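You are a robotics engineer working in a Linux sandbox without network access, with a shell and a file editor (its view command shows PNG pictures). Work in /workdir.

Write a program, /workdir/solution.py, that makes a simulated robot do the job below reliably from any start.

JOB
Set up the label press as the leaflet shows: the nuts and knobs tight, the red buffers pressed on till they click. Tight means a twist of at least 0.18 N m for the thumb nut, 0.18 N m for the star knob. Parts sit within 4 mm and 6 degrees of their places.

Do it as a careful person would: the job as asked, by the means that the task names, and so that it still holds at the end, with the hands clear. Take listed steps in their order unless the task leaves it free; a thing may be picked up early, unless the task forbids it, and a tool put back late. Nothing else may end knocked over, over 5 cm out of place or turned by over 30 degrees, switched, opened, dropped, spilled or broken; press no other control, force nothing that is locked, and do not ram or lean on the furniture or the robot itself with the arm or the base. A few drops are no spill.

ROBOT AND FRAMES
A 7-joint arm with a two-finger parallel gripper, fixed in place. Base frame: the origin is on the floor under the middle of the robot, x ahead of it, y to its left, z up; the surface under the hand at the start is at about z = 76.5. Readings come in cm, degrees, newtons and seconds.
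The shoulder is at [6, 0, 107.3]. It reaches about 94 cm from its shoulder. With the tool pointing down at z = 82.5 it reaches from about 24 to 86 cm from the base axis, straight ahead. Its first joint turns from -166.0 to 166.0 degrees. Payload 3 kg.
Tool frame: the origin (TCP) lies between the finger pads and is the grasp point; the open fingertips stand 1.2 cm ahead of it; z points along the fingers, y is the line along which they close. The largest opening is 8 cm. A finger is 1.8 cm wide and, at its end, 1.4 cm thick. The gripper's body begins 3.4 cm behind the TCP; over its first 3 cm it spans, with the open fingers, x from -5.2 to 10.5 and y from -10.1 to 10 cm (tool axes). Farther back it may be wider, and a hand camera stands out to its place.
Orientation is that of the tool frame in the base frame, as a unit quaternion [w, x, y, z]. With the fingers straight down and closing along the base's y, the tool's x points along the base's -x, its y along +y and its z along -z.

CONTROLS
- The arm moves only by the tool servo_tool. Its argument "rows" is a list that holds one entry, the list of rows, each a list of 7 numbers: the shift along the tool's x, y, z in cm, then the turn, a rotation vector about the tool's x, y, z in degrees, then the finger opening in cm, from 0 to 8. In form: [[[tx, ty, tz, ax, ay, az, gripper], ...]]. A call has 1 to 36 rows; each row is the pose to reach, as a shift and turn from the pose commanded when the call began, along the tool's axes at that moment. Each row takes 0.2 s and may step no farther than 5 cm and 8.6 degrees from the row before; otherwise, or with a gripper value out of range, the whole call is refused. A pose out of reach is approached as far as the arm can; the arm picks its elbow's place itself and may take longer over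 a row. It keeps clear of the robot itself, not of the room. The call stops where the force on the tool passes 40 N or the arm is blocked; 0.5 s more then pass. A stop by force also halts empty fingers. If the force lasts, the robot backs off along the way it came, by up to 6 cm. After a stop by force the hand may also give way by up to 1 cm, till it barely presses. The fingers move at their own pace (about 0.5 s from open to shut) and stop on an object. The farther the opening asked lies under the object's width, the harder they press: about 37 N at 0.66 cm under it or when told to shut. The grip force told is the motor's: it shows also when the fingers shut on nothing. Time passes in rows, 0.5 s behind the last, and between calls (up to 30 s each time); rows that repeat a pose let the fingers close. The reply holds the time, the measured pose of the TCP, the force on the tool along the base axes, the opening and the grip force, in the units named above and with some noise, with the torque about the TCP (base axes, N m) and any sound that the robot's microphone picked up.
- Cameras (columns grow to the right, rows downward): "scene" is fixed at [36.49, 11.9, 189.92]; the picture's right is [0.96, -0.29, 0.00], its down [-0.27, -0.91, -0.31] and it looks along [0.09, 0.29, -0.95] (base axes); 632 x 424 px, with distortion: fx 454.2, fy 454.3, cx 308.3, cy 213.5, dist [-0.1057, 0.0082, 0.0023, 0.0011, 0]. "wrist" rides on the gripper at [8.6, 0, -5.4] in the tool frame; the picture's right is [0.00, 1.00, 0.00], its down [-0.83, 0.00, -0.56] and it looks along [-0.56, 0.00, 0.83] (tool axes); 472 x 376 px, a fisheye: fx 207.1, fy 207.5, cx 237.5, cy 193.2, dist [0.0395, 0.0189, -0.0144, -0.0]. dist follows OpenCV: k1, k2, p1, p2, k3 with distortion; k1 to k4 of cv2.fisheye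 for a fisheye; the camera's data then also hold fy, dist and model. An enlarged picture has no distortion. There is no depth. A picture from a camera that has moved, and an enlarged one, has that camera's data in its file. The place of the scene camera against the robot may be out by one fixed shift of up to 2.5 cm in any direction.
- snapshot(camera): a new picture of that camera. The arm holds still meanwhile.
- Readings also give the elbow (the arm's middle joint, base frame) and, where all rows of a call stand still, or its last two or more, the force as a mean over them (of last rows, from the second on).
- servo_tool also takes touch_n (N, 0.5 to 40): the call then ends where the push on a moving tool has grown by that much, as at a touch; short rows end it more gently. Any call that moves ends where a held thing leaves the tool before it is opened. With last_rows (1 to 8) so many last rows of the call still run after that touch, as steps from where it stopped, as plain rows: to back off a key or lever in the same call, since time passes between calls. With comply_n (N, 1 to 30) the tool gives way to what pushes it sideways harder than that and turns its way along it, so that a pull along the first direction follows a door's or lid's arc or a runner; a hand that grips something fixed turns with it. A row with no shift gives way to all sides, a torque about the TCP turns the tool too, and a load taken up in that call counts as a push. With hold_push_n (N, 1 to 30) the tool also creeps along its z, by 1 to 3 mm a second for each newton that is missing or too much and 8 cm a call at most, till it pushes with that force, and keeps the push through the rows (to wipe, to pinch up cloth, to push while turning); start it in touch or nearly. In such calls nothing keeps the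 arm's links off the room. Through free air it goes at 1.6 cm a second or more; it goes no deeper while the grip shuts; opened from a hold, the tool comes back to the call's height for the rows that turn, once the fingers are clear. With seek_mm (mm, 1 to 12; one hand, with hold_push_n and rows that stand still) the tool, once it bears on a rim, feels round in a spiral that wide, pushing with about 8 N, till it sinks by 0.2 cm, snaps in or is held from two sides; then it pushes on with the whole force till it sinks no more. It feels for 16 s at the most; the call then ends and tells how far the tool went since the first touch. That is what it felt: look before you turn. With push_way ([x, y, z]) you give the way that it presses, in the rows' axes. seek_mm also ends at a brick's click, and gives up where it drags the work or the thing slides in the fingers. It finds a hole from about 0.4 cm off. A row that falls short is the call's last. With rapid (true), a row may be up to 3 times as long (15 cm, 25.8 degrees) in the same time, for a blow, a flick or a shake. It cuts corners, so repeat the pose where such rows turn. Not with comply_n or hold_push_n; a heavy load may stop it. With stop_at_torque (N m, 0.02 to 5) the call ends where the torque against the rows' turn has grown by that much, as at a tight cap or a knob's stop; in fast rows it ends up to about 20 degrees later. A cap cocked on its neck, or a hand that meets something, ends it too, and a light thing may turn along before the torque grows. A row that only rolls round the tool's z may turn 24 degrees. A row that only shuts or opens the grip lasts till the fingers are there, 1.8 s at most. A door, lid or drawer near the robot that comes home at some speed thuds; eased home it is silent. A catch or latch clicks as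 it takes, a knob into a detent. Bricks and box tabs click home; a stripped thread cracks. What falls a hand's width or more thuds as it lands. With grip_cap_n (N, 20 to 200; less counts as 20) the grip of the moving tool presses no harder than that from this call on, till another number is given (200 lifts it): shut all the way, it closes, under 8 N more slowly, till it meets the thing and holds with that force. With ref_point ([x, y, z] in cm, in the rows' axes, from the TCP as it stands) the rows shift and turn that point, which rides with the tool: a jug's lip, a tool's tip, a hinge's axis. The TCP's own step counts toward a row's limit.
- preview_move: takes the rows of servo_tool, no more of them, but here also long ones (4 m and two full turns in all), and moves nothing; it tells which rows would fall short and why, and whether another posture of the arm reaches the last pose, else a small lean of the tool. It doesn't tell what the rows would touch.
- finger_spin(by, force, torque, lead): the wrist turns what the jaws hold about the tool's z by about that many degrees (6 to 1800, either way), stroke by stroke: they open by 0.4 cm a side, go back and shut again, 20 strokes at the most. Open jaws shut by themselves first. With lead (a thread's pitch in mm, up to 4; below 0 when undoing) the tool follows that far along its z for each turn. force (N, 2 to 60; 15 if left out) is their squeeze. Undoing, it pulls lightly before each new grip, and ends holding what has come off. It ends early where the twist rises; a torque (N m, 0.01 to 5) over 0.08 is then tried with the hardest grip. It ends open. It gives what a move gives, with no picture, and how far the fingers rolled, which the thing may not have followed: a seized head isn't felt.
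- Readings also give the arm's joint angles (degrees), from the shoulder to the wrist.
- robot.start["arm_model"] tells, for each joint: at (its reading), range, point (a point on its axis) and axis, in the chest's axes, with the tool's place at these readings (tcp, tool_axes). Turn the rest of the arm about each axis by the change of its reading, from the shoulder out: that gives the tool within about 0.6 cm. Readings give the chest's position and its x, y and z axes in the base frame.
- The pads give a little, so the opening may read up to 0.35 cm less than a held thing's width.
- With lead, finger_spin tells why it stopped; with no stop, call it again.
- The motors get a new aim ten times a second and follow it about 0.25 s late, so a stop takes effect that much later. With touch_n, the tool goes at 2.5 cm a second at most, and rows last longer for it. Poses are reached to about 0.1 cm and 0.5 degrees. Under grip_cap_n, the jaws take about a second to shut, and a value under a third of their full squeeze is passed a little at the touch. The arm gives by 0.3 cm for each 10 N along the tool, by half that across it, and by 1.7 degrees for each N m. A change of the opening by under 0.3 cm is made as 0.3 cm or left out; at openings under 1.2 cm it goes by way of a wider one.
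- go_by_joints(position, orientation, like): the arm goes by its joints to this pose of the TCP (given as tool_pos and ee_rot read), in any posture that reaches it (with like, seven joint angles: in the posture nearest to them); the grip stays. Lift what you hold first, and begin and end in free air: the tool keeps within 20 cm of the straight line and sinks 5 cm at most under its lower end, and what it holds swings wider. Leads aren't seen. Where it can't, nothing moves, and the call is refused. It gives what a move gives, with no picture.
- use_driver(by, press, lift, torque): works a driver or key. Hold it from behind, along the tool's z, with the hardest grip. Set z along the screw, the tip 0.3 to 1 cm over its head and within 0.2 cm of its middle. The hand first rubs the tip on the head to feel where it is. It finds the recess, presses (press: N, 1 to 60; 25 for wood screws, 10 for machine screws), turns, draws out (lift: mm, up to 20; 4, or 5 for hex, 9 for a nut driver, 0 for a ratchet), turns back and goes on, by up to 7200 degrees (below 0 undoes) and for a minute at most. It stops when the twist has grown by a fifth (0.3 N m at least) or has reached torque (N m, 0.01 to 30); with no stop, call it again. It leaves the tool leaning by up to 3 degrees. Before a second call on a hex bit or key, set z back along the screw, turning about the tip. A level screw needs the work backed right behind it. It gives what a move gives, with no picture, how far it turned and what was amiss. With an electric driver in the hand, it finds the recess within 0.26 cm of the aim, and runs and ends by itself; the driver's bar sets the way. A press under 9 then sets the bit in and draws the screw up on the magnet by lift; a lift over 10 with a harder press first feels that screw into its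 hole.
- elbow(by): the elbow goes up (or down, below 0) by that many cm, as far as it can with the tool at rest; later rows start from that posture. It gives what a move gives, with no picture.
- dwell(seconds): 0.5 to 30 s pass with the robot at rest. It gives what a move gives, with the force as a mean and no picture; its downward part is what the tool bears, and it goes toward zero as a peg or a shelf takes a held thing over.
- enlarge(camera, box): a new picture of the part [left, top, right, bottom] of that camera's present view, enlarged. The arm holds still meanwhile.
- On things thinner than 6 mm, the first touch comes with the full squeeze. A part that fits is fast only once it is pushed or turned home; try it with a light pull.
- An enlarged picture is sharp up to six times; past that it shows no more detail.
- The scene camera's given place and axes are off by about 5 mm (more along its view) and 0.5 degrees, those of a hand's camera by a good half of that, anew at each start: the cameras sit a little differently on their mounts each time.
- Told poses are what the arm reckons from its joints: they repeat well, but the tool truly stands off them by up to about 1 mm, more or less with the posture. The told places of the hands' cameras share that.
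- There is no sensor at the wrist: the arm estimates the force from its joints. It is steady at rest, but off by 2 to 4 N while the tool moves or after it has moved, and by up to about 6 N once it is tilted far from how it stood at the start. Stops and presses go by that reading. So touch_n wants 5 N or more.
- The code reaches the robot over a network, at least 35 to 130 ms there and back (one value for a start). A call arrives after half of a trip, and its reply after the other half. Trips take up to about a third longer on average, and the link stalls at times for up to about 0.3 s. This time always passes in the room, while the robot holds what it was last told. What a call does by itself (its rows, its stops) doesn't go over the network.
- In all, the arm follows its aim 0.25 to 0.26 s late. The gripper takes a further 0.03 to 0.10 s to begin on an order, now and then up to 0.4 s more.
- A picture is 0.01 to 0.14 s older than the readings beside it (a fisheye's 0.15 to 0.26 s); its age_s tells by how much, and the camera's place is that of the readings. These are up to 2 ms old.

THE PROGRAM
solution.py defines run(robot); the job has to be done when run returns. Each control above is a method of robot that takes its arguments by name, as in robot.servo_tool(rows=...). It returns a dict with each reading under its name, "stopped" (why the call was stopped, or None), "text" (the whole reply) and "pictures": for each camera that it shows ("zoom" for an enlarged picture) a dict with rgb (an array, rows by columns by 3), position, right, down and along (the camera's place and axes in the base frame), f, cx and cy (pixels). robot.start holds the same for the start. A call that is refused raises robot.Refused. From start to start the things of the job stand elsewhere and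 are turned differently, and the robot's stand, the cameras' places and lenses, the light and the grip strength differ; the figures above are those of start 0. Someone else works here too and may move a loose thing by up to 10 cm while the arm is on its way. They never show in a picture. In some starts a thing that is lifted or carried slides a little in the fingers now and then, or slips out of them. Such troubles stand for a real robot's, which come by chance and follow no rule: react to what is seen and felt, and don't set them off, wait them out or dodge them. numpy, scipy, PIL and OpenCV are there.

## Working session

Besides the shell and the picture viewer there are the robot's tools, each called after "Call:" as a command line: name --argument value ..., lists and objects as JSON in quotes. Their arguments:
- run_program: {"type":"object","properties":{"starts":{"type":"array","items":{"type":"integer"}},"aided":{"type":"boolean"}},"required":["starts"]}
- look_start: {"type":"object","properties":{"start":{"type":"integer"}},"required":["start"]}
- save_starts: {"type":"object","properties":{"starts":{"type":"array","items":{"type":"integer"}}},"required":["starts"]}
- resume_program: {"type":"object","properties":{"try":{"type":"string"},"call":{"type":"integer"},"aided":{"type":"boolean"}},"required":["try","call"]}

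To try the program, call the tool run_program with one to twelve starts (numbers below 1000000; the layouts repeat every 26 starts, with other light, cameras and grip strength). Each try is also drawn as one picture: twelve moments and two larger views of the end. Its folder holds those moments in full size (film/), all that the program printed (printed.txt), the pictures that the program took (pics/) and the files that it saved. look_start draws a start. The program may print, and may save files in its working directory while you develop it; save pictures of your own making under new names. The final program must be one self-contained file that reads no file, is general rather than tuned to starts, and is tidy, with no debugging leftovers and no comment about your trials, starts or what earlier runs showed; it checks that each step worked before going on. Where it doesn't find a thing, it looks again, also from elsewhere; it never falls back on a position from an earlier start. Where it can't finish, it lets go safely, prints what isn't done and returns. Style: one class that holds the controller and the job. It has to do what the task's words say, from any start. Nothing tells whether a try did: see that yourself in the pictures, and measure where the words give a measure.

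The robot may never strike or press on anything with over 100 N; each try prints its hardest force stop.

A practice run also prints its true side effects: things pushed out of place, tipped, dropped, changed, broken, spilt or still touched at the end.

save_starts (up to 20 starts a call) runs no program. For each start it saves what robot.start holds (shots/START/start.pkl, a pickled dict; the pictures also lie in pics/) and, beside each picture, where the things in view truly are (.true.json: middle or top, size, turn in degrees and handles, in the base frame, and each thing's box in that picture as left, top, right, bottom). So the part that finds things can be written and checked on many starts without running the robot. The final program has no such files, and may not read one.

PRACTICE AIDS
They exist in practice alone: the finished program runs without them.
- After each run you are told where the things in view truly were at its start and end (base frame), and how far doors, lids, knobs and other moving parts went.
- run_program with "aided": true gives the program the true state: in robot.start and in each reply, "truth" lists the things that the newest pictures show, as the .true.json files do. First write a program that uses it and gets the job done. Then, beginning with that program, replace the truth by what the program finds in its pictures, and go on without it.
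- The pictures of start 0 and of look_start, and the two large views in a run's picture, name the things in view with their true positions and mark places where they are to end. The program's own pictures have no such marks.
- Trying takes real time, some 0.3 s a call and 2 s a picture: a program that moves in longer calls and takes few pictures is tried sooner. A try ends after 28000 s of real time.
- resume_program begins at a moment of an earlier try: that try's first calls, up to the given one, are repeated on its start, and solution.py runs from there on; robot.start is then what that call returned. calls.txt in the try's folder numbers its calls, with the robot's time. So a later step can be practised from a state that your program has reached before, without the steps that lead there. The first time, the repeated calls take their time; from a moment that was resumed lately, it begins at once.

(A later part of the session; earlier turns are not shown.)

Call:
run_program --starts '[130,131,132,133,134,135,136,137,138,139,141,142]' --aided true

```text
start 130: the program ran to its end; ended at 1686 s after 779 calls; force stops 0; side effects: none; picture: runs/027_start130/film.png
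truly, at the start (base frame, cm): bearing block middle [61.4, 51.8, 76.0], turned 68.0 degrees; bearing strap middle [69.8, 1.9, 75.0], turned -103.0 degrees; guide peg middle [64.8, 32.5, 77.2], turned -33.0 degrees; bearing block middle [66.7, 23.2, 76.0], turned -10.0 degrees; bearing strap middle [86.8, 35.6, 75.0], turned 89.0 degrees; guide peg middle [47.4, 61.1, 77.2], turned -95.0 degrees; hinge arm middle [6.4, 70.4, 76.4], turned -52.0 degrees; label platen middle [57.2, 26.9, 75.3], turned 56.0 degrees; label screen middle [23.5, 83.1, 75.3], turned -115.0 degrees; screen clamp middle [7.3, 55.9, 75.0], turned -66.0 degrees; label squeegee middle [70.1, 15.9, 77.2], turned -149.0 degrees; sealed ink pot middle [72.2, 44.7, 76.6], turned 18.0 degrees; thumb nut middle [22.1, 38.2, 75.2], turned 50.0 degrees; rubber buffer middle [31.0, 29.9, 75.4], turned 84.0 degrees; thumb nut middle [77.6, 7.0, 75.2], turned -170.0 degrees; rubber buffer middle [45.1, 21.1, 75.4], turned 155.0 degrees
truly, at the end (base frame, cm): bearing block middle [50.9, 45.9, 78.0], turned 135.0 degrees; bearing strap middle [50.9, 45.9, 80.0], turned -45.0 degrees; guide peg middle [41.6, 33.3, 77.8], turned -19.0 degrees; bearing block middle [38.8, 58.0, 78.0], turned -45.0 degrees; bearing strap middle [38.9, 58.0, 80.0], turned -45.0 degrees; guide peg middle [26.3, 48.6, 77.8], turned -81.0 degrees; hinge arm middle [43.1, 50.0, 79.6], turned -45.0 degrees; label screen middle [36.2, 43.1, 79.1], turned -45.0 degrees; screen clamp middle [41.5, 48.3, 80.4], turned -46.0 degrees; label squeegee middle [46.7, 32.3, 79.2], turned -135.0 degrees; sealed ink pot middle [25.4, 53.8, 78.6], turned 47.0 degrees; thumb nut middle [40.2, 59.3, 81.2], turned 73.0 degrees; rubber buffer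 middle [35.7, 32.9, 77.4], turned 81.0 degrees; thumb nut middle [52.3, 47.3, 81.2], turned -121.0 degrees; rubber buffer middle [25.8, 42.8, 77.4], turned -174.0 degrees; star knob middle [44.0, 45.9, 81.8], turned 26.0 degrees
Setback: the arm slipped out of the fingers
Setback: CHAOS slip
Setback: CHAOS slip
Setback: the platen is not where it was
Setback: CHAOS slip
Setback: CHAOS slip
The label press is set up.

start 131: the program ran to its end; ended at 3834 s after 1752 calls; force stops 0; side effects: none; picture: runs/027_start131/film.png
truly, at the start (base frame, cm): bearing block middle [78.0, 37.8, 76.0], turned 52.0 degrees; bearing strap middle [55.4, 6.9, 75.0], turned 58.0 degrees; guide peg middle [44.1, 17.9, 77.2], turned -166.0 degrees; bearing block middle [47.7, 23.2, 76.0], turned -155.0 degrees; bearing strap middle [71.3, 9.0, 75.0], turned -73.0 degrees; guide peg middle [67.8, 23.1, 77.2], turned 166.0 degrees; hinge arm middle [6.2, 62.4, 76.4], turned -45.0 degrees; label platen middle [57.6, 15.2, 75.3], turned -50.0 degrees; label screen middle [17.9, 82.2, 75.3], turned 156.0 degrees; screen clamp middle [3.6, 53.1, 75.0], turned -45.0 degrees; label squeegee middle [70.0, 40.8, 77.2], turned -136.0 degrees; sealed ink pot middle [81.7, 13.2, 76.6], turned 162.0 degrees; thumb nut middle [31.5, 21.2, 75.2], turned 147.0 degrees; rubber buffer middle [68.4, 3.6, 75.4], turned -146.0 degrees; thumb nut middle [64.3, 0.4, 75.2], turned -111.0 degrees; rubber buffer middle [54.6, 29.7, 75.4], turned 86.0 degrees
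truly, at the end (base frame, cm): bearing block middle [47.3, 42.4, 78.0], turned 135.0 degrees; bearing strap middle [35.4, 54.5, 80.0], turned 135.0 degrees; guide peg middle [38.1, 29.8, 77.8], turned -151.0 degrees; bearing block middle [35.3, 54.4, 78.0], turned -45.0 degrees; bearing strap middle [47.4, 42.4, 80.0], turned -45.0 degrees; guide peg middle [22.7, 45.1, 77.8], turned -150.0 degrees; hinge arm middle [39.5, 46.5, 79.6], turned -45.0 degrees; label screen middle [32.6, 39.7, 79.1], turned -45.0 degrees; screen clamp middle [37.9, 45.0, 80.4], turned -46.0 degrees; label squeegee middle [70.0, 40.8, 77.2], turned -136.0 degrees; sealed ink pot middle [81.7, 13.2, 76.6], turned 162.0 degrees; thumb nut middle [36.7, 55.8, 81.2], turned 162.0 degrees; thumb nut middle [48.7, 43.8, 81.2], turned -78.0 degrees; star knob middle [35.4, 34.9, 79.9], turned 55.0 degrees; star knob middle [40.3, 42.5, 81.8], turned -52.0 degrees; peg stand middle [67.9, 30.4, 75.4], turned -45.0 degrees
Setback: CHAOS slip
Setback: the block slipped out of the fingers
Setback: CHAOS slip
Setback: CHAOS slip
Setback: the screen slipped out of the fingers
Setback: CHAOS slip
Setback: no loose knob was found
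Setback: no loose knob was found
Setback: no loose knob was found
Setback: no loose knob was found
Setback: no loose knob was found
Setback: no loose knob was found
Not done: knob, pot, squeegee

start 132: the program ran to its end; ended at 360 s after 171 calls; force stops 0; side effects: none; picture: runs/027_start132/film.png
truly, at the start (base frame, cm): bearing block middle [85.7, 27.3, 76.0], turned 41.0 degrees; bearing strap middle [69.9, -9.1, 75.0], turned 164.0 degrees; guide peg middle [81.0, 10.1, 77.2], turned -122.0 degrees; bearing block middle [70.5, 35.2, 76.0], turned -136.0 degrees; bearing strap middle [57.1, 17.6, 75.0], turned -113.0 degrees; guide peg middle [65.6, 39.4, 77.2], turned 69.0 degrees; hinge arm middle [17.7, 47.3, 76.4], turned 24.0 degrees; label platen middle [68.5, 18.3, 75.3], turned -40.0 degrees; label screen middle [27.9, 72.4, 75.3], turned 23.0 degrees; screen clamp middle [1.5, 60.4, 75.0], turned -79.0 degrees; label squeegee middle [76.2, -1.5, 77.2], turned -137.0 degrees; sealed ink pot middle [87.3, 11.6, 76.6], turned -170.0 degrees; thumb nut middle [48.9, 10.4, 75.2], turned 70.0 degrees; rubber buffer middle [53.7, 12.1, 75.4], turned -114.0 degrees; thumb nut middle [67.5, -1.6, 75.2], turned -52.0 degrees; rubber buffer middle [43.5, 7.1, 75.4], turned 23.0 degrees
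truly, at the end (base frame, cm): bearing block middle [93.9, 23.5, 76.0], turned 34.0 degrees; bearing strap middle [69.9, -9.1, 75.0], turned 164.0 degrees; guide peg middle [81.0, 10.1, 77.2], turned -122.0 degrees; bearing block middle [54.4, 35.4, 78.0], turned 134.0 degrees; bearing strap middle [57.1, 17.6, 75.0], turned -113.0 degrees; guide peg middle [65.6, 39.4, 77.2], turned 69.0 degrees; hinge arm middle [17.7, 47.3, 76.4], turned 24.0 degrees; label platen middle [68.5, 18.3, 75.3], turned -40.0 degrees; label screen middle [27.9, 72.4, 75.3], turned 23.0 degrees; screen clamp middle [1.5, 60.4, 75.0], turned -79.0 degrees; label squeegee middle [76.2, -1.5, 77.2], turned -137.0 degrees; sealed ink pot middle [87.3, 11.6, 76.6], turned -170.0 degrees; thumb nut middle [48.9, 10.4, 75.2], turned 70.0 degrees; rubber buffer middle [53.7, 12.1, 75.4], turned -114.0 degrees; thumb nut middle [67.5, -1.6, 75.2], turned -52.0 degrees; rubber buffer middle [43.5, 7.1, 75.4], turned 23.0 degrees
Setback: the block slipped out of the fingers
Setback: CHAOS slip
Setback: the block is not where it was
Setback: the block can't be taken where it lies
Setback: the block can't be taken where it lies
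Setback: the block can't be taken where it lies
Setback: the block can't be taken where it lies
Setback: the block can't be taken where it lies
Setback: the block can't be taken where it lies
Not done: block, arm, strap, strap, nut, nut, platen, buffer, buffer, peg, peg, screen, clamp, knob, knob, pot, squeegee

start 133: the program ran to its end; ended at 752 s after 479 calls; force stops 0; side effects: none; picture: runs/027_start133/film.png
truly, at the start (base frame, cm): bearing block middle [46.0, 16.7, 76.0], turned 180.0 degrees; bearing strap middle [52.3, 22.7, 75.0], turned 132.0 degrees; guide peg middle [61.9, 43.6, 77.2], turned -113.0 degrees; bearing block middle [49.6, 8.4, 76.0], turned -72.0 degrees; bearing strap middle [80.0, 31.8, 75.0], turned -106.0 degrees; guide peg middle [45.0, 61.2, 77.2], turned 10.0 degrees; hinge arm middle [5.1, 65.4, 76.4], turned -44.0 degrees; label platen middle [61.3, 27.3, 75.3], turned -41.0 degrees; label screen middle [27.1, 81.4, 75.3], turned 71.0 degrees; screen clamp middle [-1.8, 58.0, 75.0], turned -15.0 degrees; label squeegee middle [69.8, 2.4, 77.2], turned -156.0 degrees; sealed ink pot middle [66.4, 16.0, 76.6], turned 74.0 degrees; thumb nut middle [53.1, 49.4, 75.2], turned -59.0 degrees; rubber buffer middle [39.5, 13.8, 75.4], turned 7.0 degrees; thumb nut middle [43.2, 22.1, 75.2], turned 137.0 degrees; rubber buffer middle [74.8, 44.4, 75.4], turned -163.0 degrees
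truly, at the end (base frame, cm): bearing block middle [35.4, 54.5, 78.0], turned 135.0 degrees; bearing strap middle [52.3, 22.7, 75.0], turned 132.0 degrees; guide peg middle [61.9, 43.6, 77.2], turned -113.0 degrees; bearing block middle [47.4, 42.4, 78.0], turned -44.0 degrees; bearing strap middle [80.0, 31.8, 75.0], turned -106.0 degrees; guide peg middle [45.0, 61.2, 77.2], turned 10.0 degrees; hinge arm middle [25.7, 54.1, 79.0], turned -45.0 degrees; label platen middle [61.3, 27.3, 75.3], turned -41.0 degrees; label screen middle [24.9, 77.1, 75.3], turned 150.0 degrees; screen clamp middle [-1.8, 58.0, 75.0], turned -15.0 degrees; label squeegee middle [69.8, 2.4, 77.2], turned -156.0 degrees; sealed ink pot middle [66.4, 16.0, 76.6], turned 74.0 degrees; thumb nut middle [53.1, 49.4, 75.2], turned -59.0 degrees; rubber buffer middle [39.5, 13.8, 75.4], turned 7.0 degrees; thumb nut middle [43.2, 22.1, 75.2], turned 137.0 degrees; rubber buffer middle [74.8, 44.4, 75.4], turned -163.0 degrees
Setback: CHAOS slip
Not done: arm, strap, strap, nut, nut, platen, buffer, buffer, peg, peg, screen, clamp, knob, knob, pot, squeegee

start 134: the program ran to its end; ended at 1690 s after 804 calls; force stops 4, the hardest at 40 N; side effects: none; picture: runs/027_start134/film.png
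truly, at the start (base frame, cm): bearing block middle [53.8, 19.9, 76.0], turned -179.0 degrees; bearing strap middle [35.1, 17.6, 75.0], turned -104.0 degrees; guide peg middle [75.6, 35.9, 77.2], turned 63.0 degrees; bearing block middle [85.4, 20.6, 76.0], turned 110.0 degrees; bearing strap middle [61.9, 8.8, 75.0], turned 139.0 degrees; guide peg middle [80.2, 25.0, 77.2], turned 34.0 degrees; hinge arm middle [9.0, 61.2, 76.4], turned -57.0 degrees; label platen middle [62.5, 23.1, 75.3], turned -37.0 degrees; label screen middle [21.4, 76.0, 75.3], turned -59.0 degrees; screen clamp middle [8.5, 47.2, 75.0], turned -25.0 degrees; label squeegee middle [62.8, 42.2, 77.2], turned 103.0 degrees; sealed ink pot middle [69.1, 13.3, 76.6], turned 87.0 degrees; thumb nut middle [54.5, 9.9, 75.2], turned 15.0 degrees; rubber buffer middle [59.3, -5.9, 75.4], turned -93.0 degrees; thumb nut middle [67.5, -0.1, 75.2], turned 149.0 degrees; rubber buffer middle [77.4, 29.0, 75.4], turned 51.0 degrees
truly, at the end (base frame, cm): bearing block middle [50.9, 38.8, 78.0], turned 135.0 degrees; bearing strap middle [38.9, 50.9, 80.0], turned -45.0 degrees; guide peg middle [41.6, 26.2, 77.8], turned 77.0 degrees; bearing block middle [38.9, 50.9, 78.0], turned 135.0 degrees; bearing strap middle [50.9, 38.8, 80.0], turned 135.0 degrees; guide peg middle [26.2, 41.6, 77.8], turned 79.0 degrees; hinge arm middle [42.9, 43.0, 79.6], turned -45.0 degrees; label screen middle [36.0, 36.2, 79.2], turned -45.0 degrees; screen clamp middle [41.3, 41.4, 80.4], turned -45.0 degrees; label squeegee middle [46.8, 25.2, 79.2], turned 45.0 degrees; sealed ink pot middle [25.4, 46.7, 78.6], turned 147.0 degrees; thumb nut middle [52.3, 40.2, 81.2], turned 48.0 degrees; thumb nut middle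 [40.2, 52.3, 81.2], turned -156.0 degrees; star knob middle [43.8, 39.0, 81.8], turned -52.0 degrees; star knob middle [38.9, 44.0, 81.8], turned 122.0 degrees; peg stand middle [71.4, 26.9, 75.4], turned -45.0 degrees
Setback: CHAOS slip
Setback: CHAOS slip
Setback: the arm slipped out of the fingers
Setback: CHAOS slip
Setback: CHAOS slip
Setback: the clamp slipped out of the fingers
The label press is set up.

start 135: the program ran to its end; ended at 1949 s after 899 calls; force stops 0; side effects: none; picture: runs/027_start135/film.png
truly, at the start (base frame, cm): bearing block middle [66.6, 17.5, 76.0], turned 5.0 degrees; bearing strap middle [57.6, 8.8, 75.0], turned -69.0 degrees; guide peg middle [76.6, 36.2, 77.2], turned -144.0 degrees; bearing block middle [92.6, 11.3, 76.0], turned 11.0 degrees; bearing strap middle [90.0, 1.6, 75.0], turned 58.0 degrees; guide peg middle [72.4, 39.9, 77.2], turned 73.0 degrees; hinge arm middle [25.9, 56.0, 76.4], turned 146.0 degrees; label platen middle [74.6, 20.2, 75.3], turned -45.0 degrees; label screen middle [34.8, 71.8, 75.3], turned -50.0 degrees; screen clamp middle [10.0, 54.2, 75.0], turned -16.0 degrees; label squeegee middle [67.4, 38.6, 77.2], turned 141.0 degrees; sealed ink pot middle [88.3, 31.9, 76.6], turned -179.0 degrees; thumb nut middle [69.7, 1.8, 75.2], turned 140.0 degrees; rubber buffer middle [75.2, 11.8, 75.4], turned -30.0 degrees; thumb nut middle [42.6, 17.3, 75.2], turned -67.0 degrees; rubber buffer middle [61.4, 14.2, 75.4], turned 35.0 degrees
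truly, at the end (base frame, cm): bearing block middle [61.5, 35.3, 78.0], turned -45.0 degrees; bearing strap middle [61.5, 35.4, 80.0], turned -46.0 degrees; guide peg middle [36.8, 38.1, 77.8], turned -126.0 degrees; bearing block middle [49.5, 47.4, 78.0], turned -45.0 degrees; bearing strap middle [49.5, 47.4, 80.0], turned 135.0 degrees; guide peg middle [52.2, 22.7, 77.8], turned 102.0 degrees; hinge arm middle [53.6, 39.5, 79.6], turned -45.0 degrees; label screen middle [46.7, 32.7, 79.1], turned -46.0 degrees; screen clamp middle [52.0, 37.9, 80.4], turned -46.0 degrees; label squeegee middle [57.4, 21.8, 79.2], turned 45.0 degrees; sealed ink pot middle [36.0, 43.3, 78.6], turned 126.0 degrees; thumb nut middle [62.8, 36.7, 81.2], turned 164.0 degrees; thumb nut middle [50.8, 48.7, 81.2], turned -97.0 degrees; star knob middle [49.6, 40.4, 81.8], turned 5.0 degrees; star knob middle [54.5, 35.4, 81.8], turned -43.0 degrees; peg stand middle [82.0, 23.4, 75.4], turned -45.0 degrees
Setback: CHAOS slip
Setback: the platen slipped out of the fingers
Setback: the platen can't be taken where it lies
Setback: CHAOS slip
Setback: CHAOS slip
Setback: the screen slipped out of the fingers
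Setback: CHAOS slip
The label press is set up.

start 136: the program ran to its end; ended at 1941 s after 882 calls; force stops 0; side effects: none; picture: runs/027_start136/film.png
truly, at the start (base frame, cm): bearing block middle [66.3, -8.6, 76.0], turned 90.0 degrees; bearing strap middle [80.5, 28.1, 75.0], turned 152.0 degrees; guide peg middle [62.7, 40.6, 77.2], turned -126.0 degrees; bearing block middle [88.6, 32.7, 76.0], turned 131.0 degrees; bearing strap middle [57.4, 3.0, 75.0], turned 77.0 degrees; guide peg middle [77.2, 14.4, 77.2], turned 142.0 degrees; hinge arm middle [16.0, 53.8, 76.4], turned -40.0 degrees; label platen middle [66.0, 17.6, 75.3], turned -86.0 degrees; label screen middle [26.4, 69.6, 75.3], turned -37.0 degrees; screen clamp middle [2.3, 52.5, 75.0], turned -70.0 degrees; label squeegee middle [77.4, 0.9, 77.2], turned -123.0 degrees; sealed ink pot middle [71.4, 8.6, 76.6], turned -58.0 degrees; thumb nut middle [86.0, 21.6, 75.2], turned 155.0 degrees; rubber buffer middle [54.0, 10.6, 75.4], turned 164.0 degrees; thumb nut middle [64.7, 35.6, 75.2], turned 139.0 degrees; rubber buffer middle [66.0, 2.8, 75.4], turned 3.0 degrees
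truly, at the end (base frame, cm): bearing block middle [54.5, 35.3, 78.0], turned 135.0 degrees; bearing strap middle [42.5, 47.3, 80.0], turned -45.0 degrees; guide peg middle [29.8, 38.0, 77.8], turned -97.0 degrees; bearing block middle [42.4, 47.4, 78.0], turned 135.0 degrees; bearing strap middle [54.5, 35.3, 80.0], turned 135.0 degrees; guide peg middle [45.2, 22.7, 77.8], turned 156.0 degrees; hinge arm middle [46.6, 39.5, 79.6], turned -45.0 degrees; label screen middle [39.7, 32.6, 79.1], turned -45.0 degrees; screen clamp middle [45.0, 37.9, 80.4], turned -45.0 degrees; label squeegee middle [50.3, 21.7, 79.2], turned -135.0 degrees; sealed ink pot middle [28.9, 43.4, 78.6], turned 1.0 degrees; thumb nut middle [43.8, 48.7, 81.2], turned 110.0 degrees; thumb nut middle [55.8, 36.7, 81.2], turned 47.0 degrees; star knob middle [47.4, 35.4, 81.8], turned 105.0 degrees; star knob middle [42.5, 40.4, 81.8], turned -138.0 degrees; peg stand middle [75.0, 23.3, 75.4], turned -45.0 degrees
Setback: CHAOS slip
Setback: the strap slipped out of the fingers
Setback: CHAOS slip
Setback: the buffer lies the other way up
Setback: the buffer lies the other way up
Setback: CHAOS slip
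Setback: CHAOS slip
The label press is set up.

start 137: the program ran to its end; ended at 1753 s after 798 calls; force stops 0; side effects: none; picture: runs/027_start137/film.png
truly, at the start (base frame, cm): bearing block middle [61.7, 39.3, 76.0], turned -104.0 degrees; bearing strap middle [76.7, 12.5, 75.0], turned 154.0 degrees; guide peg middle [41.7, 13.9, 77.2], turned 80.0 degrees; bearing block middle [58.4, -3.3, 76.0], turned 152.0 degrees; bearing strap middle [52.7, 0.0, 75.0], turned -64.0 degrees; guide peg middle [76.2, 36.9, 77.2], turned -86.0 degrees; hinge arm middle [7.8, 54.8, 76.4], turned -51.0 degrees; label platen middle [59.9, 17.3, 75.3], turned -53.0 degrees; label screen middle [25.0, 71.5, 75.3], turned -29.0 degrees; screen clamp middle [3.6, 47.2, 75.0], turned 130.0 degrees; label squeegee middle [77.8, 31.9, 77.2], turned -115.0 degrees; sealed ink pot middle [56.2, 7.9, 76.6], turned -15.0 degrees; thumb nut middle [51.0, 12.8, 75.2], turned -178.0 degrees; rubber buffer middle [70.4, 9.9, 75.4], turned -72.0 degrees; thumb nut middle [67.2, 4.7, 75.2], turned -36.0 degrees; rubber buffer middle [36.2, 9.3, 75.4], turned 65.0 degrees
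truly, at the end (base frame, cm): bearing block middle [47.4, 35.3, 78.0], turned -45.0 degrees; bearing strap middle [35.4, 47.4, 80.0], turned 135.0 degrees; guide peg middle [38.1, 22.7, 77.8], turned 94.0 degrees; bearing block middle [35.3, 47.4, 78.0], turned -45.0 degrees; bearing strap middle [47.3, 35.3, 80.0], turned -45.0 degrees; guide peg middle [22.7, 38.1, 77.8], turned -58.0 degrees; hinge arm middle [39.5, 39.4, 79.6], turned -45.0 degrees; label screen middle [32.7, 32.5, 79.1], turned -45.0 degrees; screen clamp middle [38.0, 37.8, 80.4], turned 135.0 degrees; label squeegee middle [43.2, 21.7, 79.2], turned -136.0 degrees; sealed ink pot middle [21.9, 43.3, 78.6], turned 44.0 degrees; thumb nut middle [48.7, 36.7, 81.2], turned -142.0 degrees; thumb nut middle [36.7, 48.7, 81.2], turned 29.0 degrees; star knob middle [40.4, 35.3, 81.8], turned 170.0 degrees; star knob middle [35.5, 40.3, 81.8], turned 144.0 degrees; peg stand middle [67.9, 23.4, 75.4], turned -45.0 degrees
Setback: CHAOS slip
Setback: CHAOS slip
Setback: CHAOS slip
Setback: CHAOS slip
The label press is set up.

start 138: the program ran to its end; ended at 1830 s after 839 calls; force stops 0; side effects: none; picture: runs/027_start138/film.png
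truly, at the start (base frame, cm): bearing block middle [85.1, 0.2, 76.0], turned -14.0 degrees; bearing strap middle [69.0, 0.5, 75.0], turned -32.0 degrees; guide peg middle [56.0, 52.6, 77.2], turned 154.0 degrees; bearing block middle [63.7, -4.1, 76.0], turned -139.0 degrees; bearing strap middle [75.0, 7.6, 75.0], turned 139.0 degrees; guide peg middle [64.7, 39.3, 77.2], turned -81.0 degrees; hinge arm middle [14.9, 52.9, 76.4], turned -45.0 degrees; label platen middle [67.9, 15.9, 75.3], turned -60.0 degrees; label screen middle [31.9, 64.6, 75.3], turned -60.0 degrees; screen clamp middle [19.9, 30.6, 75.0], turned -51.0 degrees; label squeegee middle [76.1, -2.9, 77.2], turned 94.0 degrees; sealed ink pot middle [92.4, 19.6, 76.6], turned -69.0 degrees; thumb nut middle [60.7, 5.1, 75.2], turned 108.0 degrees; rubber buffer middle [57.7, -4.8, 75.4], turned -102.0 degrees; thumb nut middle [33.5, 20.7, 75.2], turned 144.0 degrees; rubber buffer middle [82.3, 28.9, 75.4], turned 179.0 degrees
truly, at the end (base frame, cm): bearing block middle [45.9, 43.8, 78.0], turned -45.0 degrees; bearing strap middle [46.0, 43.8, 80.0], turned -45.0 degrees; guide peg middle [33.3, 34.5, 77.8], turned 169.0 degrees; bearing block middle [58.0, 31.8, 78.0], turned -45.0 degrees; bearing strap middle [58.0, 31.8, 80.0], turned 135.0 degrees; guide peg middle [48.7, 19.2, 77.8], turned -111.0 degrees; hinge arm middle [50.1, 35.9, 79.6], turned -45.0 degrees; label screen middle [43.3, 29.0, 79.1], turned -46.0 degrees; screen clamp middle [48.6, 34.3, 80.4], turned -45.0 degrees; label squeegee middle [53.8, 18.2, 79.2], turned 45.0 degrees; sealed ink pot middle [32.5, 39.8, 78.6], turned -129.0 degrees; thumb nut middle [47.3, 45.2, 81.2], turned 153.0 degrees; thumb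 nut middle [59.3, 33.2, 81.2], turned -76.0 degrees; star knob middle [51.0, 31.8, 81.8], turned -170.0 degrees; star knob middle [46.1, 36.8, 81.8], turned -94.0 degrees; peg stand middle [78.5, 19.8, 75.4], turned -45.0 degrees
Setback: CHAOS slip
Setback: CHAOS slip
Setback: CHAOS slip
Setback: CHAOS slip
The label press is set up.

start 139: the program ran to its end; ended at 2761 s after 1213 calls; force stops 0; side effects: none; picture: runs/027_start139/film.png
truly, at the start (base frame, cm): bearing block middle [38.6, 13.7, 76.0], turned -101.0 degrees; bearing strap middle [54.7, 9.3, 75.0], turned 52.0 degrees; guide peg middle [43.7, 55.7, 75.2], turned 137.0 degrees; bearing block middle [63.3, 0.6, 76.0], turned 5.0 degrees; bearing strap middle [67.8, 7.6, 75.0], turned 143.0 degrees; guide peg middle [67.6, 39.5, 77.2], turned 63.0 degrees; hinge arm middle [6.9, 62.5, 76.4], turned -42.0 degrees; label platen middle [58.6, 28.4, 75.3], turned 138.0 degrees; label screen middle [20.0, 71.2, 75.3], turned -43.0 degrees; screen clamp middle [6.4, 51.7, 75.0], turned -41.0 degrees; label squeegee middle [80.6, 20.6, 77.2], turned -12.0 degrees; sealed ink pot middle [61.4, 15.7, 76.6], turned 115.0 degrees; thumb nut middle [67.1, 20.6, 75.2], turned -126.0 degrees; rubber buffer middle [44.2, 9.9, 75.4], turned 37.0 degrees; thumb nut middle [48.4, 6.9, 75.2], turned 169.0 degrees; rubber buffer middle [30.3, 22.4, 75.4], turned -67.0 degrees
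truly, at the end (base frame, cm): bearing block middle [47.4, 42.4, 78.0], turned -45.0 degrees; bearing strap middle [35.4, 54.5, 80.0], turned -45.0 degrees; guide peg middle [22.7, 45.2, 77.8], turned 127.0 degrees; bearing block middle [35.3, 54.4, 78.0], turned 135.0 degrees; bearing strap middle [47.4, 42.4, 80.0], turned 135.0 degrees; guide peg middle [38.1, 29.8, 77.8], turned 78.0 degrees; hinge arm middle [39.5, 46.5, 79.6], turned -45.0 degrees; label screen middle [32.6, 39.7, 79.1], turned -46.0 degrees; screen clamp middle [38.0, 44.9, 80.4], turned -46.0 degrees; label squeegee middle [43.2, 28.8, 79.2], turned 45.0 degrees; sealed ink pot middle [21.8, 50.3, 78.6], turned 175.0 degrees; thumb nut middle [36.7, 55.8, 81.2], turned 20.0 degrees; thumb nut middle [48.7, 43.8, 81.2], turned -161.0 degrees; star knob middle [35.5, 47.4, 81.8], turned -80.0 degrees; star knob middle [40.4, 42.4, 81.8], turned -160.0 degrees; peg stand middle [67.9, 30.4, 75.4], turned -45.0 degrees
Setback: CHAOS slip
Setback: the strap is not where it was
Setback: CHAOS slip
Setback: CHAOS slip
Setback: the buffer is not where it was
Setback: the buffer lies the other way up
Setback: the buffer lies the other way up
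Setback: CHAOS slip
Setback: the screen is not where it was
The label press is set up.

start 141: the program ran to its end; ended at 2041 s after 980 calls; force stops 0; side effects: none; picture: runs/027_start141/film.png
truly, at the start (base frame, cm): bearing block middle [60.5, 14.2, 76.0], turned 52.0 degrees; bearing strap middle [56.2, 24.4, 75.0], turned -49.0 degrees; guide peg middle [56.1, 50.6, 77.2], turned 5.0 degrees; bearing block middle [52.7, 13.7, 76.0], turned 44.0 degrees; bearing strap middle [68.7, 8.3, 75.0], turned 76.0 degrees; guide peg middle [77.2, 13.5, 77.2], turned -32.0 degrees; hinge arm middle [12.5, 61.9, 76.4], turned -11.0 degrees; label platen middle [68.8, 23.0, 75.3], turned -58.0 degrees; label screen middle [27.7, 80.3, 75.3], turned 63.0 degrees; screen clamp middle [16.2, 41.4, 75.0], turned 130.0 degrees; label squeegee middle [63.8, -1.2, 77.2], turned -127.0 degrees; sealed ink pot middle [82.3, 38.0, 76.6], turned -56.0 degrees; thumb nut middle [58.3, 6.8, 75.2], turned -124.0 degrees; rubber buffer middle [63.4, 44.7, 75.4], turned -143.0 degrees; thumb nut middle [36.2, 24.0, 75.2], turned -139.0 degrees; rubber buffer middle [80.8, 17.3, 75.4], turned 28.0 degrees
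truly, at the end (base frame, cm): bearing block middle [42.4, 54.5, 78.0], turned 135.0 degrees; bearing strap middle [54.5, 42.4, 80.0], turned -45.0 degrees; guide peg middle [29.8, 45.1, 77.8], turned 34.0 degrees; bearing block middle [54.4, 42.4, 78.0], turned 135.0 degrees; bearing strap middle [42.4, 54.5, 80.0], turned 134.0 degrees; guide peg middle [45.2, 29.8, 77.8], turned -1.0 degrees; hinge arm middle [46.5, 46.6, 79.6], turned -45.0 degrees; label screen middle [39.6, 39.8, 79.1], turned -45.0 degrees; screen clamp middle [44.9, 45.0, 80.4], turned 135.0 degrees; label squeegee middle [50.3, 28.8, 79.2], turned -135.0 degrees; sealed ink pot middle [29.0, 50.3, 78.6], turned 137.0 degrees; thumb nut middle [43.8, 55.8, 81.2], turned -63.0 degrees; thumb nut middle [55.8, 43.8, 81.2], turned -106.0 degrees; star knob middle [47.3, 42.5, 81.8], turned 22.0 degrees; star knob middle [42.4, 47.5, 81.8], turned -114.0 degrees; peg stand middle [75.0, 30.4, 75.4], turned -45.0 degrees
Setback: CHAOS slip
Setback: the strap slipped out of the fingers
Setback: the strap is not where it was
Setback: CHAOS slip
Setback: CHAOS slip
Setback: CHAOS slip
Setback: the squeegee slipped out of the fingers
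Setback: the squeegee did not go on
The label press is set up.

start 142: the program ran to its end; ended at 1671 s after 753 calls; force stops 0; side effects: none; picture: runs/027_start142/film.png
truly, at the start (base frame, cm): bearing block middle [53.1, 13.7, 76.0], turned 108.0 degrees; bearing strap middle [81.5, 10.1, 75.0], turned 88.0 degrees; guide peg middle [58.6, 51.4, 77.2], turned -17.0 degrees; bearing block middle [42.4, 18.4, 76.0], turned -115.0 degrees; bearing strap middle [79.5, -0.2, 75.0], turned 55.0 degrees; guide peg middle [76.2, 5.5, 77.2], turned 124.0 degrees; hinge arm middle [17.6, 55.5, 76.4], turned -43.0 degrees; label platen middle [69.6, 23.8, 75.3], turned -36.0 degrees; label screen middle [27.0, 78.8, 75.3], turned -15.0 degrees; screen clamp middle [15.3, 44.9, 75.0], turned 145.0 degrees; label squeegee middle [75.9, 17.5, 77.2], turned -141.0 degrees; sealed ink pot middle [88.4, 34.3, 76.6], turned 155.0 degrees; thumb nut middle [70.8, 37.7, 75.2], turned -22.0 degrees; rubber buffer middle [61.0, 13.8, 75.4], turned -43.0 degrees; thumb nut middle [65.2, 0.7, 75.2], turned -79.0 degrees; rubber buffer middle [59.9, 20.5, 75.4], turned -59.0 degrees
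truly, at the end (base frame, cm): bearing block middle [58.0, 38.8, 78.0], turned 135.0 degrees; bearing strap middle [58.0, 38.8, 80.0], turned 135.0 degrees; guide peg middle [33.3, 41.6, 77.8], turned 13.0 degrees; bearing block middle [45.9, 50.9, 78.0], turned -45.0 degrees; bearing strap middle [45.9, 50.9, 80.0], turned 135.0 degrees; guide peg middle [48.7, 26.2, 77.8], turned 154.0 degrees; hinge arm middle [50.2, 42.9, 79.6], turned -45.0 degrees; label screen middle [43.2, 36.1, 79.1], turned -45.0 degrees; screen clamp middle [48.6, 41.3, 80.4], turned 134.0 degrees; label squeegee middle [53.8, 25.3, 79.2], turned -135.0 degrees; sealed ink pot middle [32.3, 46.7, 78.6], turned 111.0 degrees; thumb nut middle [47.3, 52.3, 81.2], turned 165.0 degrees; thumb nut middle [59.3, 40.2, 81.2], turned -32.0 degrees; star knob middle [51.0, 38.8, 81.8], turned -51.0 degrees; star knob middle [46.1, 43.8, 81.8], turned 123.0 degrees; peg stand middle [78.5, 26.9, 75.4], turned -45.0 degrees
Setback: CHAOS slip
Setback: CHAOS slip
Setback: CHAOS slip
Setback: CHAOS slip
The label press is set up.
```

```bash
cd /workdir; echo == 133; sed -n '/CHAOS drop/,$p' runs/027_start133/out.txt | cut -c1-170 | head -50; echo == 131; sed -n '/CHAOS drop knob/,$p' runs/027_start131/out.txt | cut -c1-170 | head -24; echo == 132; tail -28 runs/027_start132/out.txt | head -16| cut -c1-170
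```

```text
== 133
CHAOS drop arm board [-15.    5.    7.3]
Setback: CHAOS slip
STEP 2 arm t 205.6 call 105 cpu 43
   straightened [67.6, -15.0, 3.3, 129.4, 1.0, 65.3, 70.3] None
  examined arm support 0.81 merit 0.84 [25.7 54.  78.9] tilt 8
     truth [([25.7, 54.0, 79.0], 8)]
  shifting screen
  pick screen tilt 20 roll 168 w 2.2 cost 3.6
  confirm screen support 0.98 [ 0.04  0.03 -0.06] []
   width 2.17 grip 26.3 F [1.7, -0.2, 1.1] at [-0.38  0.    0.9 ]
   in hand 0.55 [-0.04 -0.07  0.02 -0.31 -1.04  0.07] | free 0.95 [-0.16 -0.05  0.55] [ 0.8 -0.1  0.1] SLID
   lowered: gap -0.21 off [ 0.02 -0.01] [-0.2  0.  -0.2] F [1.1, -0.2, 1.1] 
STEP 2 arm t 269.4 call 132 cpu 61
  shifting screen
  pick screen tilt 10 roll -23 w 2.2 cost 2.2
  confirm screen support 0.63 [-0.01 -0.07 -0.16] []
   width 2.17 grip 26.3 F [1.0, -1.0, 1.3] at [0.16 0.   0.85]
   in hand 0.97 [ 0.03  0.05 -0.04  0.41 -0.19  0.21] | free 1.00 [ 0.06  0.06 -0.08] [ 0.4 -0.   0.2] 
   lowered: gap 0.00 off [ 0.01 -0.02] [-0.2  0.1  0.2] F [3.0, -0.6, 1.2] 
STEP 2 arm t 300.0 call 148 cpu 62
  shifting screen
  pick screen tilt 0 roll 72 w 2.2 cost 0.6
  confirm screen support 1.00 [ 0.02 -0.   -0.02] []
   width 2.17 grip 25.6 F [1.6, -1.6, 1.3] at [-0.    0.    0.68]
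   in hand 0.96 [-0.02 -0.01 -0.03 -0.03 -0.3  -0.02] | free 0.97 [-0.02 -0.   -0.05] [-0.1 -0.2 -0. ] 
   lowered: gap 0.00 off [-0.02  0.01] [-0.2 -0.   0.1] F [1.4, -0.7, 0.6] 
STEP 2 arm t 320.8 call 163 cpu 64
  shifting screen
  pick screen tilt 0 roll 72 w 2.2 cost 0.6
  confirm screen support 0.99 [ 0.01  0.02 -0.02] []
   width 2.17 grip 25.8 F [0.1, 0.0, 1.2] at [0.03 0.   0.73]
   in hand 0.96 [ 0.04  0.01 -0.03  0.02 -0.11  0.3 ] | free 0.97 [ 0.05  0.01 -0.05] [-0.  -0.   0.3] 
   lowered: gap 0.00 off [ 0.04 -0.01] [-0.1 -0.1 -0. ] F [1.6, -2.1, 1.6] 
STEP 2 arm t 341.2 call 178 cpu 65
  shifting screen
  pick screen tilt 0 roll 72 w 2.2 cost 0.6
  confirm screen support 0.98 [ 0.   -0.03 -0.06] []
   width 2.17 grip 26.3 F [2.1, -1.0, 1.6] at [-0.05  0.    0.65]
   in hand 0.97 [ 0.03  0.01 -0.01 -0.15  0.01  0.2 ] | free 0.99 [ 0.03  0.02 -0.01] [-0.2  0.   0.2] 
   lowered: gap 0.01 off [0. 0.] [-0.1  0.1 -0. ] F [0.9, -2.0, 2.4] 
STEP 2 arm t 361.3 call 193 cpu 66
  shifting screen
  pick screen tilt 0 roll 72 w 2.2 cost 0.6
  confirm screen support 1.00 [ 0.01  0.03 -0.01] []
   width 2.17 grip 26.3 F [1.0, -1.4, 2.4] at [0.03 0.   0.69]
   in hand 0.96 [-0.03  0.   -0.02  0.18 -0.3   0.03] | free 0.96 [-0.02  0.01 -0.04] [ 0.1 -0.2  0. ] 
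   lowered: gap -0.01 off [-0.03  0.06] [-0.2 -0.1 -0. ] F [-0.3, -2.5, 1.1] 
STEP 2 arm t 382.0 call 208 cpu 67
  shifting screen
  pick screen tilt 1 roll 72 w 2.2 cost 0.6
== 131
CHAOS drop knob board [ 6.8 -4.   8.9]
Setback: CHAOS slip
  examined knob support 0.41 merit 0.38 [35.2 35.4 80.4] tilt 53
     truth []
   straightened [0.6, -33.4, 0.4, 149.1, 0.3, 64.0, 0.4] None
   straightened [0.4, -33.2, 0.7, 149.0, 0.2, 64.3, 0.8] None
  examined knob support 0.34 merit 0.23 [40.4 43.  83.4] tilt 57
     truth []
   straightened [0.3, -33.2, 0.6, 149.0, 0.6, 64.3, 0.3] None
  examined knob support 0.44 merit 0.41 [35.5 35.1 80.4] tilt 70
     truth []
   straightened [0.4, -33.1, 0.5, 148.9, 0.4, 64.4, 0.7] None
   straightened [0.0, -33.0, 0.9, 148.9, 0.5, 64.2, 0.4] None
  examined knob support 0.29 merit 0.29 [16.2 30.6 75.6] tilt 95
     truth []
STEP 15 knob t 1659.8 call 775 cpu 228
  remeasured support 0.78 [ 0.   -0.02 -0.01 -0.05  0.   -0.02]
  examined knob support 0.36 merit 0.24 [40.5 43.1 83.4] tilt 6
     truth []
  examined knob support 0.59 merit 0.49 [35.3 34.8 79.8] tilt 91
     truth []
   straightened [0.5, -33.1, 0.5, 148.9, 0.3, 64.3, 0.8] None
  examined knob support 0.29 merit 0.29 [17.  29.9 75.7] tilt 95
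     truth []
== 132
  confirm block support 0.84 [-0.01  0.12 -0.  ] [-91, -91]
   width 2.16 grip 42.8 F [-0.1, 1.0, 1.0] at [-0.01  0.   -0.02]
   in hand 0.37 [-0.03 -0.03  0.   -0.41 -0.13  0.73] | free 0.96 [-0.73 -0.04 -0.05] [ 0.1 -1.3 -0.1] SLID
   lowered: gap -0.01 off [0.16 0.08] [ 0.5 -0.2 -0.3] F [-0.1, 0.8, 0.9] 
STEP 0 block t 229.4 call 109 cpu 63
  pick block tilt 0 roll 143 w 6.2 cost 0.0
  confirm block support 0.92 [-0.07 -0.02 -0.43] [-125, -125]
   width 6.19 grip 42.7 F [-0.4, 1.1, 1.9] at [ 0.01 -0.   -0.04]
   in hand 0.87 [-0.02  0.05 -0.05 -0.38 -0.4  -0.16] | free 0.89 [-0.01  0.06 -0.07] [-0.5 -0.7 -0.3] 
   over: entry 4.60 off [0. 0.]
   lowered: gap 4.67 off [0.01 0.06] [ 0.4  0.  -0. ] F [-0.9, 1.2, 1.3] 
   push: gap 4.68 off [0.03 0.08] F [-2.2, 0.2, 7.0]
   stopped: stopped in row 3: it sank and bears again, or is held from two sides; the commanded pose is now the measured one 268.3
   seek: gap 0.15 off [-0.1  -0.04] F [-0.2, 1.1, 1.5] []
   placed support 0.95 [-0.14  0.04  0.  ] [-0.1  0.1 -0.5]
STEP 1 block t 274.0 call 132 cpu 73
```

```bash
cd /workdir && python3 -c "
import cv2,glob,numpy as np
a=cv2.imread(sorted(glob.glob('runs/027_start133/f*examine*jpg'))[0]); b=cv2.imread(sorted(glob.glob('runs/027_start131/f7*examine_knob.jpg'))[0]); c=cv2.imread(sorted(glob.glob('runs/027_start131/f7*examine_knob.jpg'))[2])
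cv2.imwrite('dev/m1.png',np.vstack([a,b,c]))"; ls runs/027_start131/f[78]*examine*; ls runs/027_start133/state* | head -8; grep -A6 "STEP 1 block" runs/027_start132/out.txt | head -12 | cut -c1-150
```

```text
runs/027_start131/f718_examine.pkl
runs/027_start131/f718_examine_knob.jpg
runs/027_start131/f751_examine.pkl
runs/027_start131/f751_examine_knob.jpg
runs/027_start131/f762_examine.pkl
runs/027_start131/f762_examine_knob.jpg
runs/027_start131/f775_examine.pkl
runs/027_start131/f775_examine_knob.jpg
runs/027_start131/f808_examine.pkl
runs/027_start131/f808_examine_knob.jpg
runs/027_start131/f817_examine.pkl
runs/027_start131/f817_examine_knob.jpg
runs/027_start131/f828_examine.pkl
runs/027_start131/f828_examine_knob.jpg
runs/027_start131/f855_examine.pkl
runs/027_start131/f855_examine_knob.jpg
runs/027_start131/f864_examine.pkl
runs/027_start131/f864_examine_knob.jpg
runs/027_start131/f875_examine.pkl
runs/027_start131/f875_examine_knob.jpg
runs/027_start131/f888_examine.pkl
runs/027_start131/f888_examine_knob.jpg
runs/027_start133/state_042_step0.pkl
runs/027_start133/state_065_step1.pkl
runs/027_start133/state_086_step2.pkl
runs/027_start133/state_100_recover.pkl
runs/027_start133/state_105_step2.pkl
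runs/027_start133/state_132_step2.pkl
runs/027_start133/state_148_step2.pkl
runs/027_start133/state_163_step2.pkl
STEP 1 block t 274.0 call 132 cpu 73
Setback: the block can't be taken where it lies
STEP 1 block t 288.7 call 139 cpu 81
Setback: the block can't be taken where it lies
STEP 1 block t 303.4 call 146 cpu 90
Setback: the block can't be taken where it lies
STEP 1 block t 318.4 call 153 cpu 100
Setback: the block can't be taken where it lies
STEP 1 block t 333.1 call 160 cpu 109
Setback: the block can't be taken where it lies
STEP 1 block t 347.7 call 167 cpu 117
Setback: the block can't be taken where it lies
```

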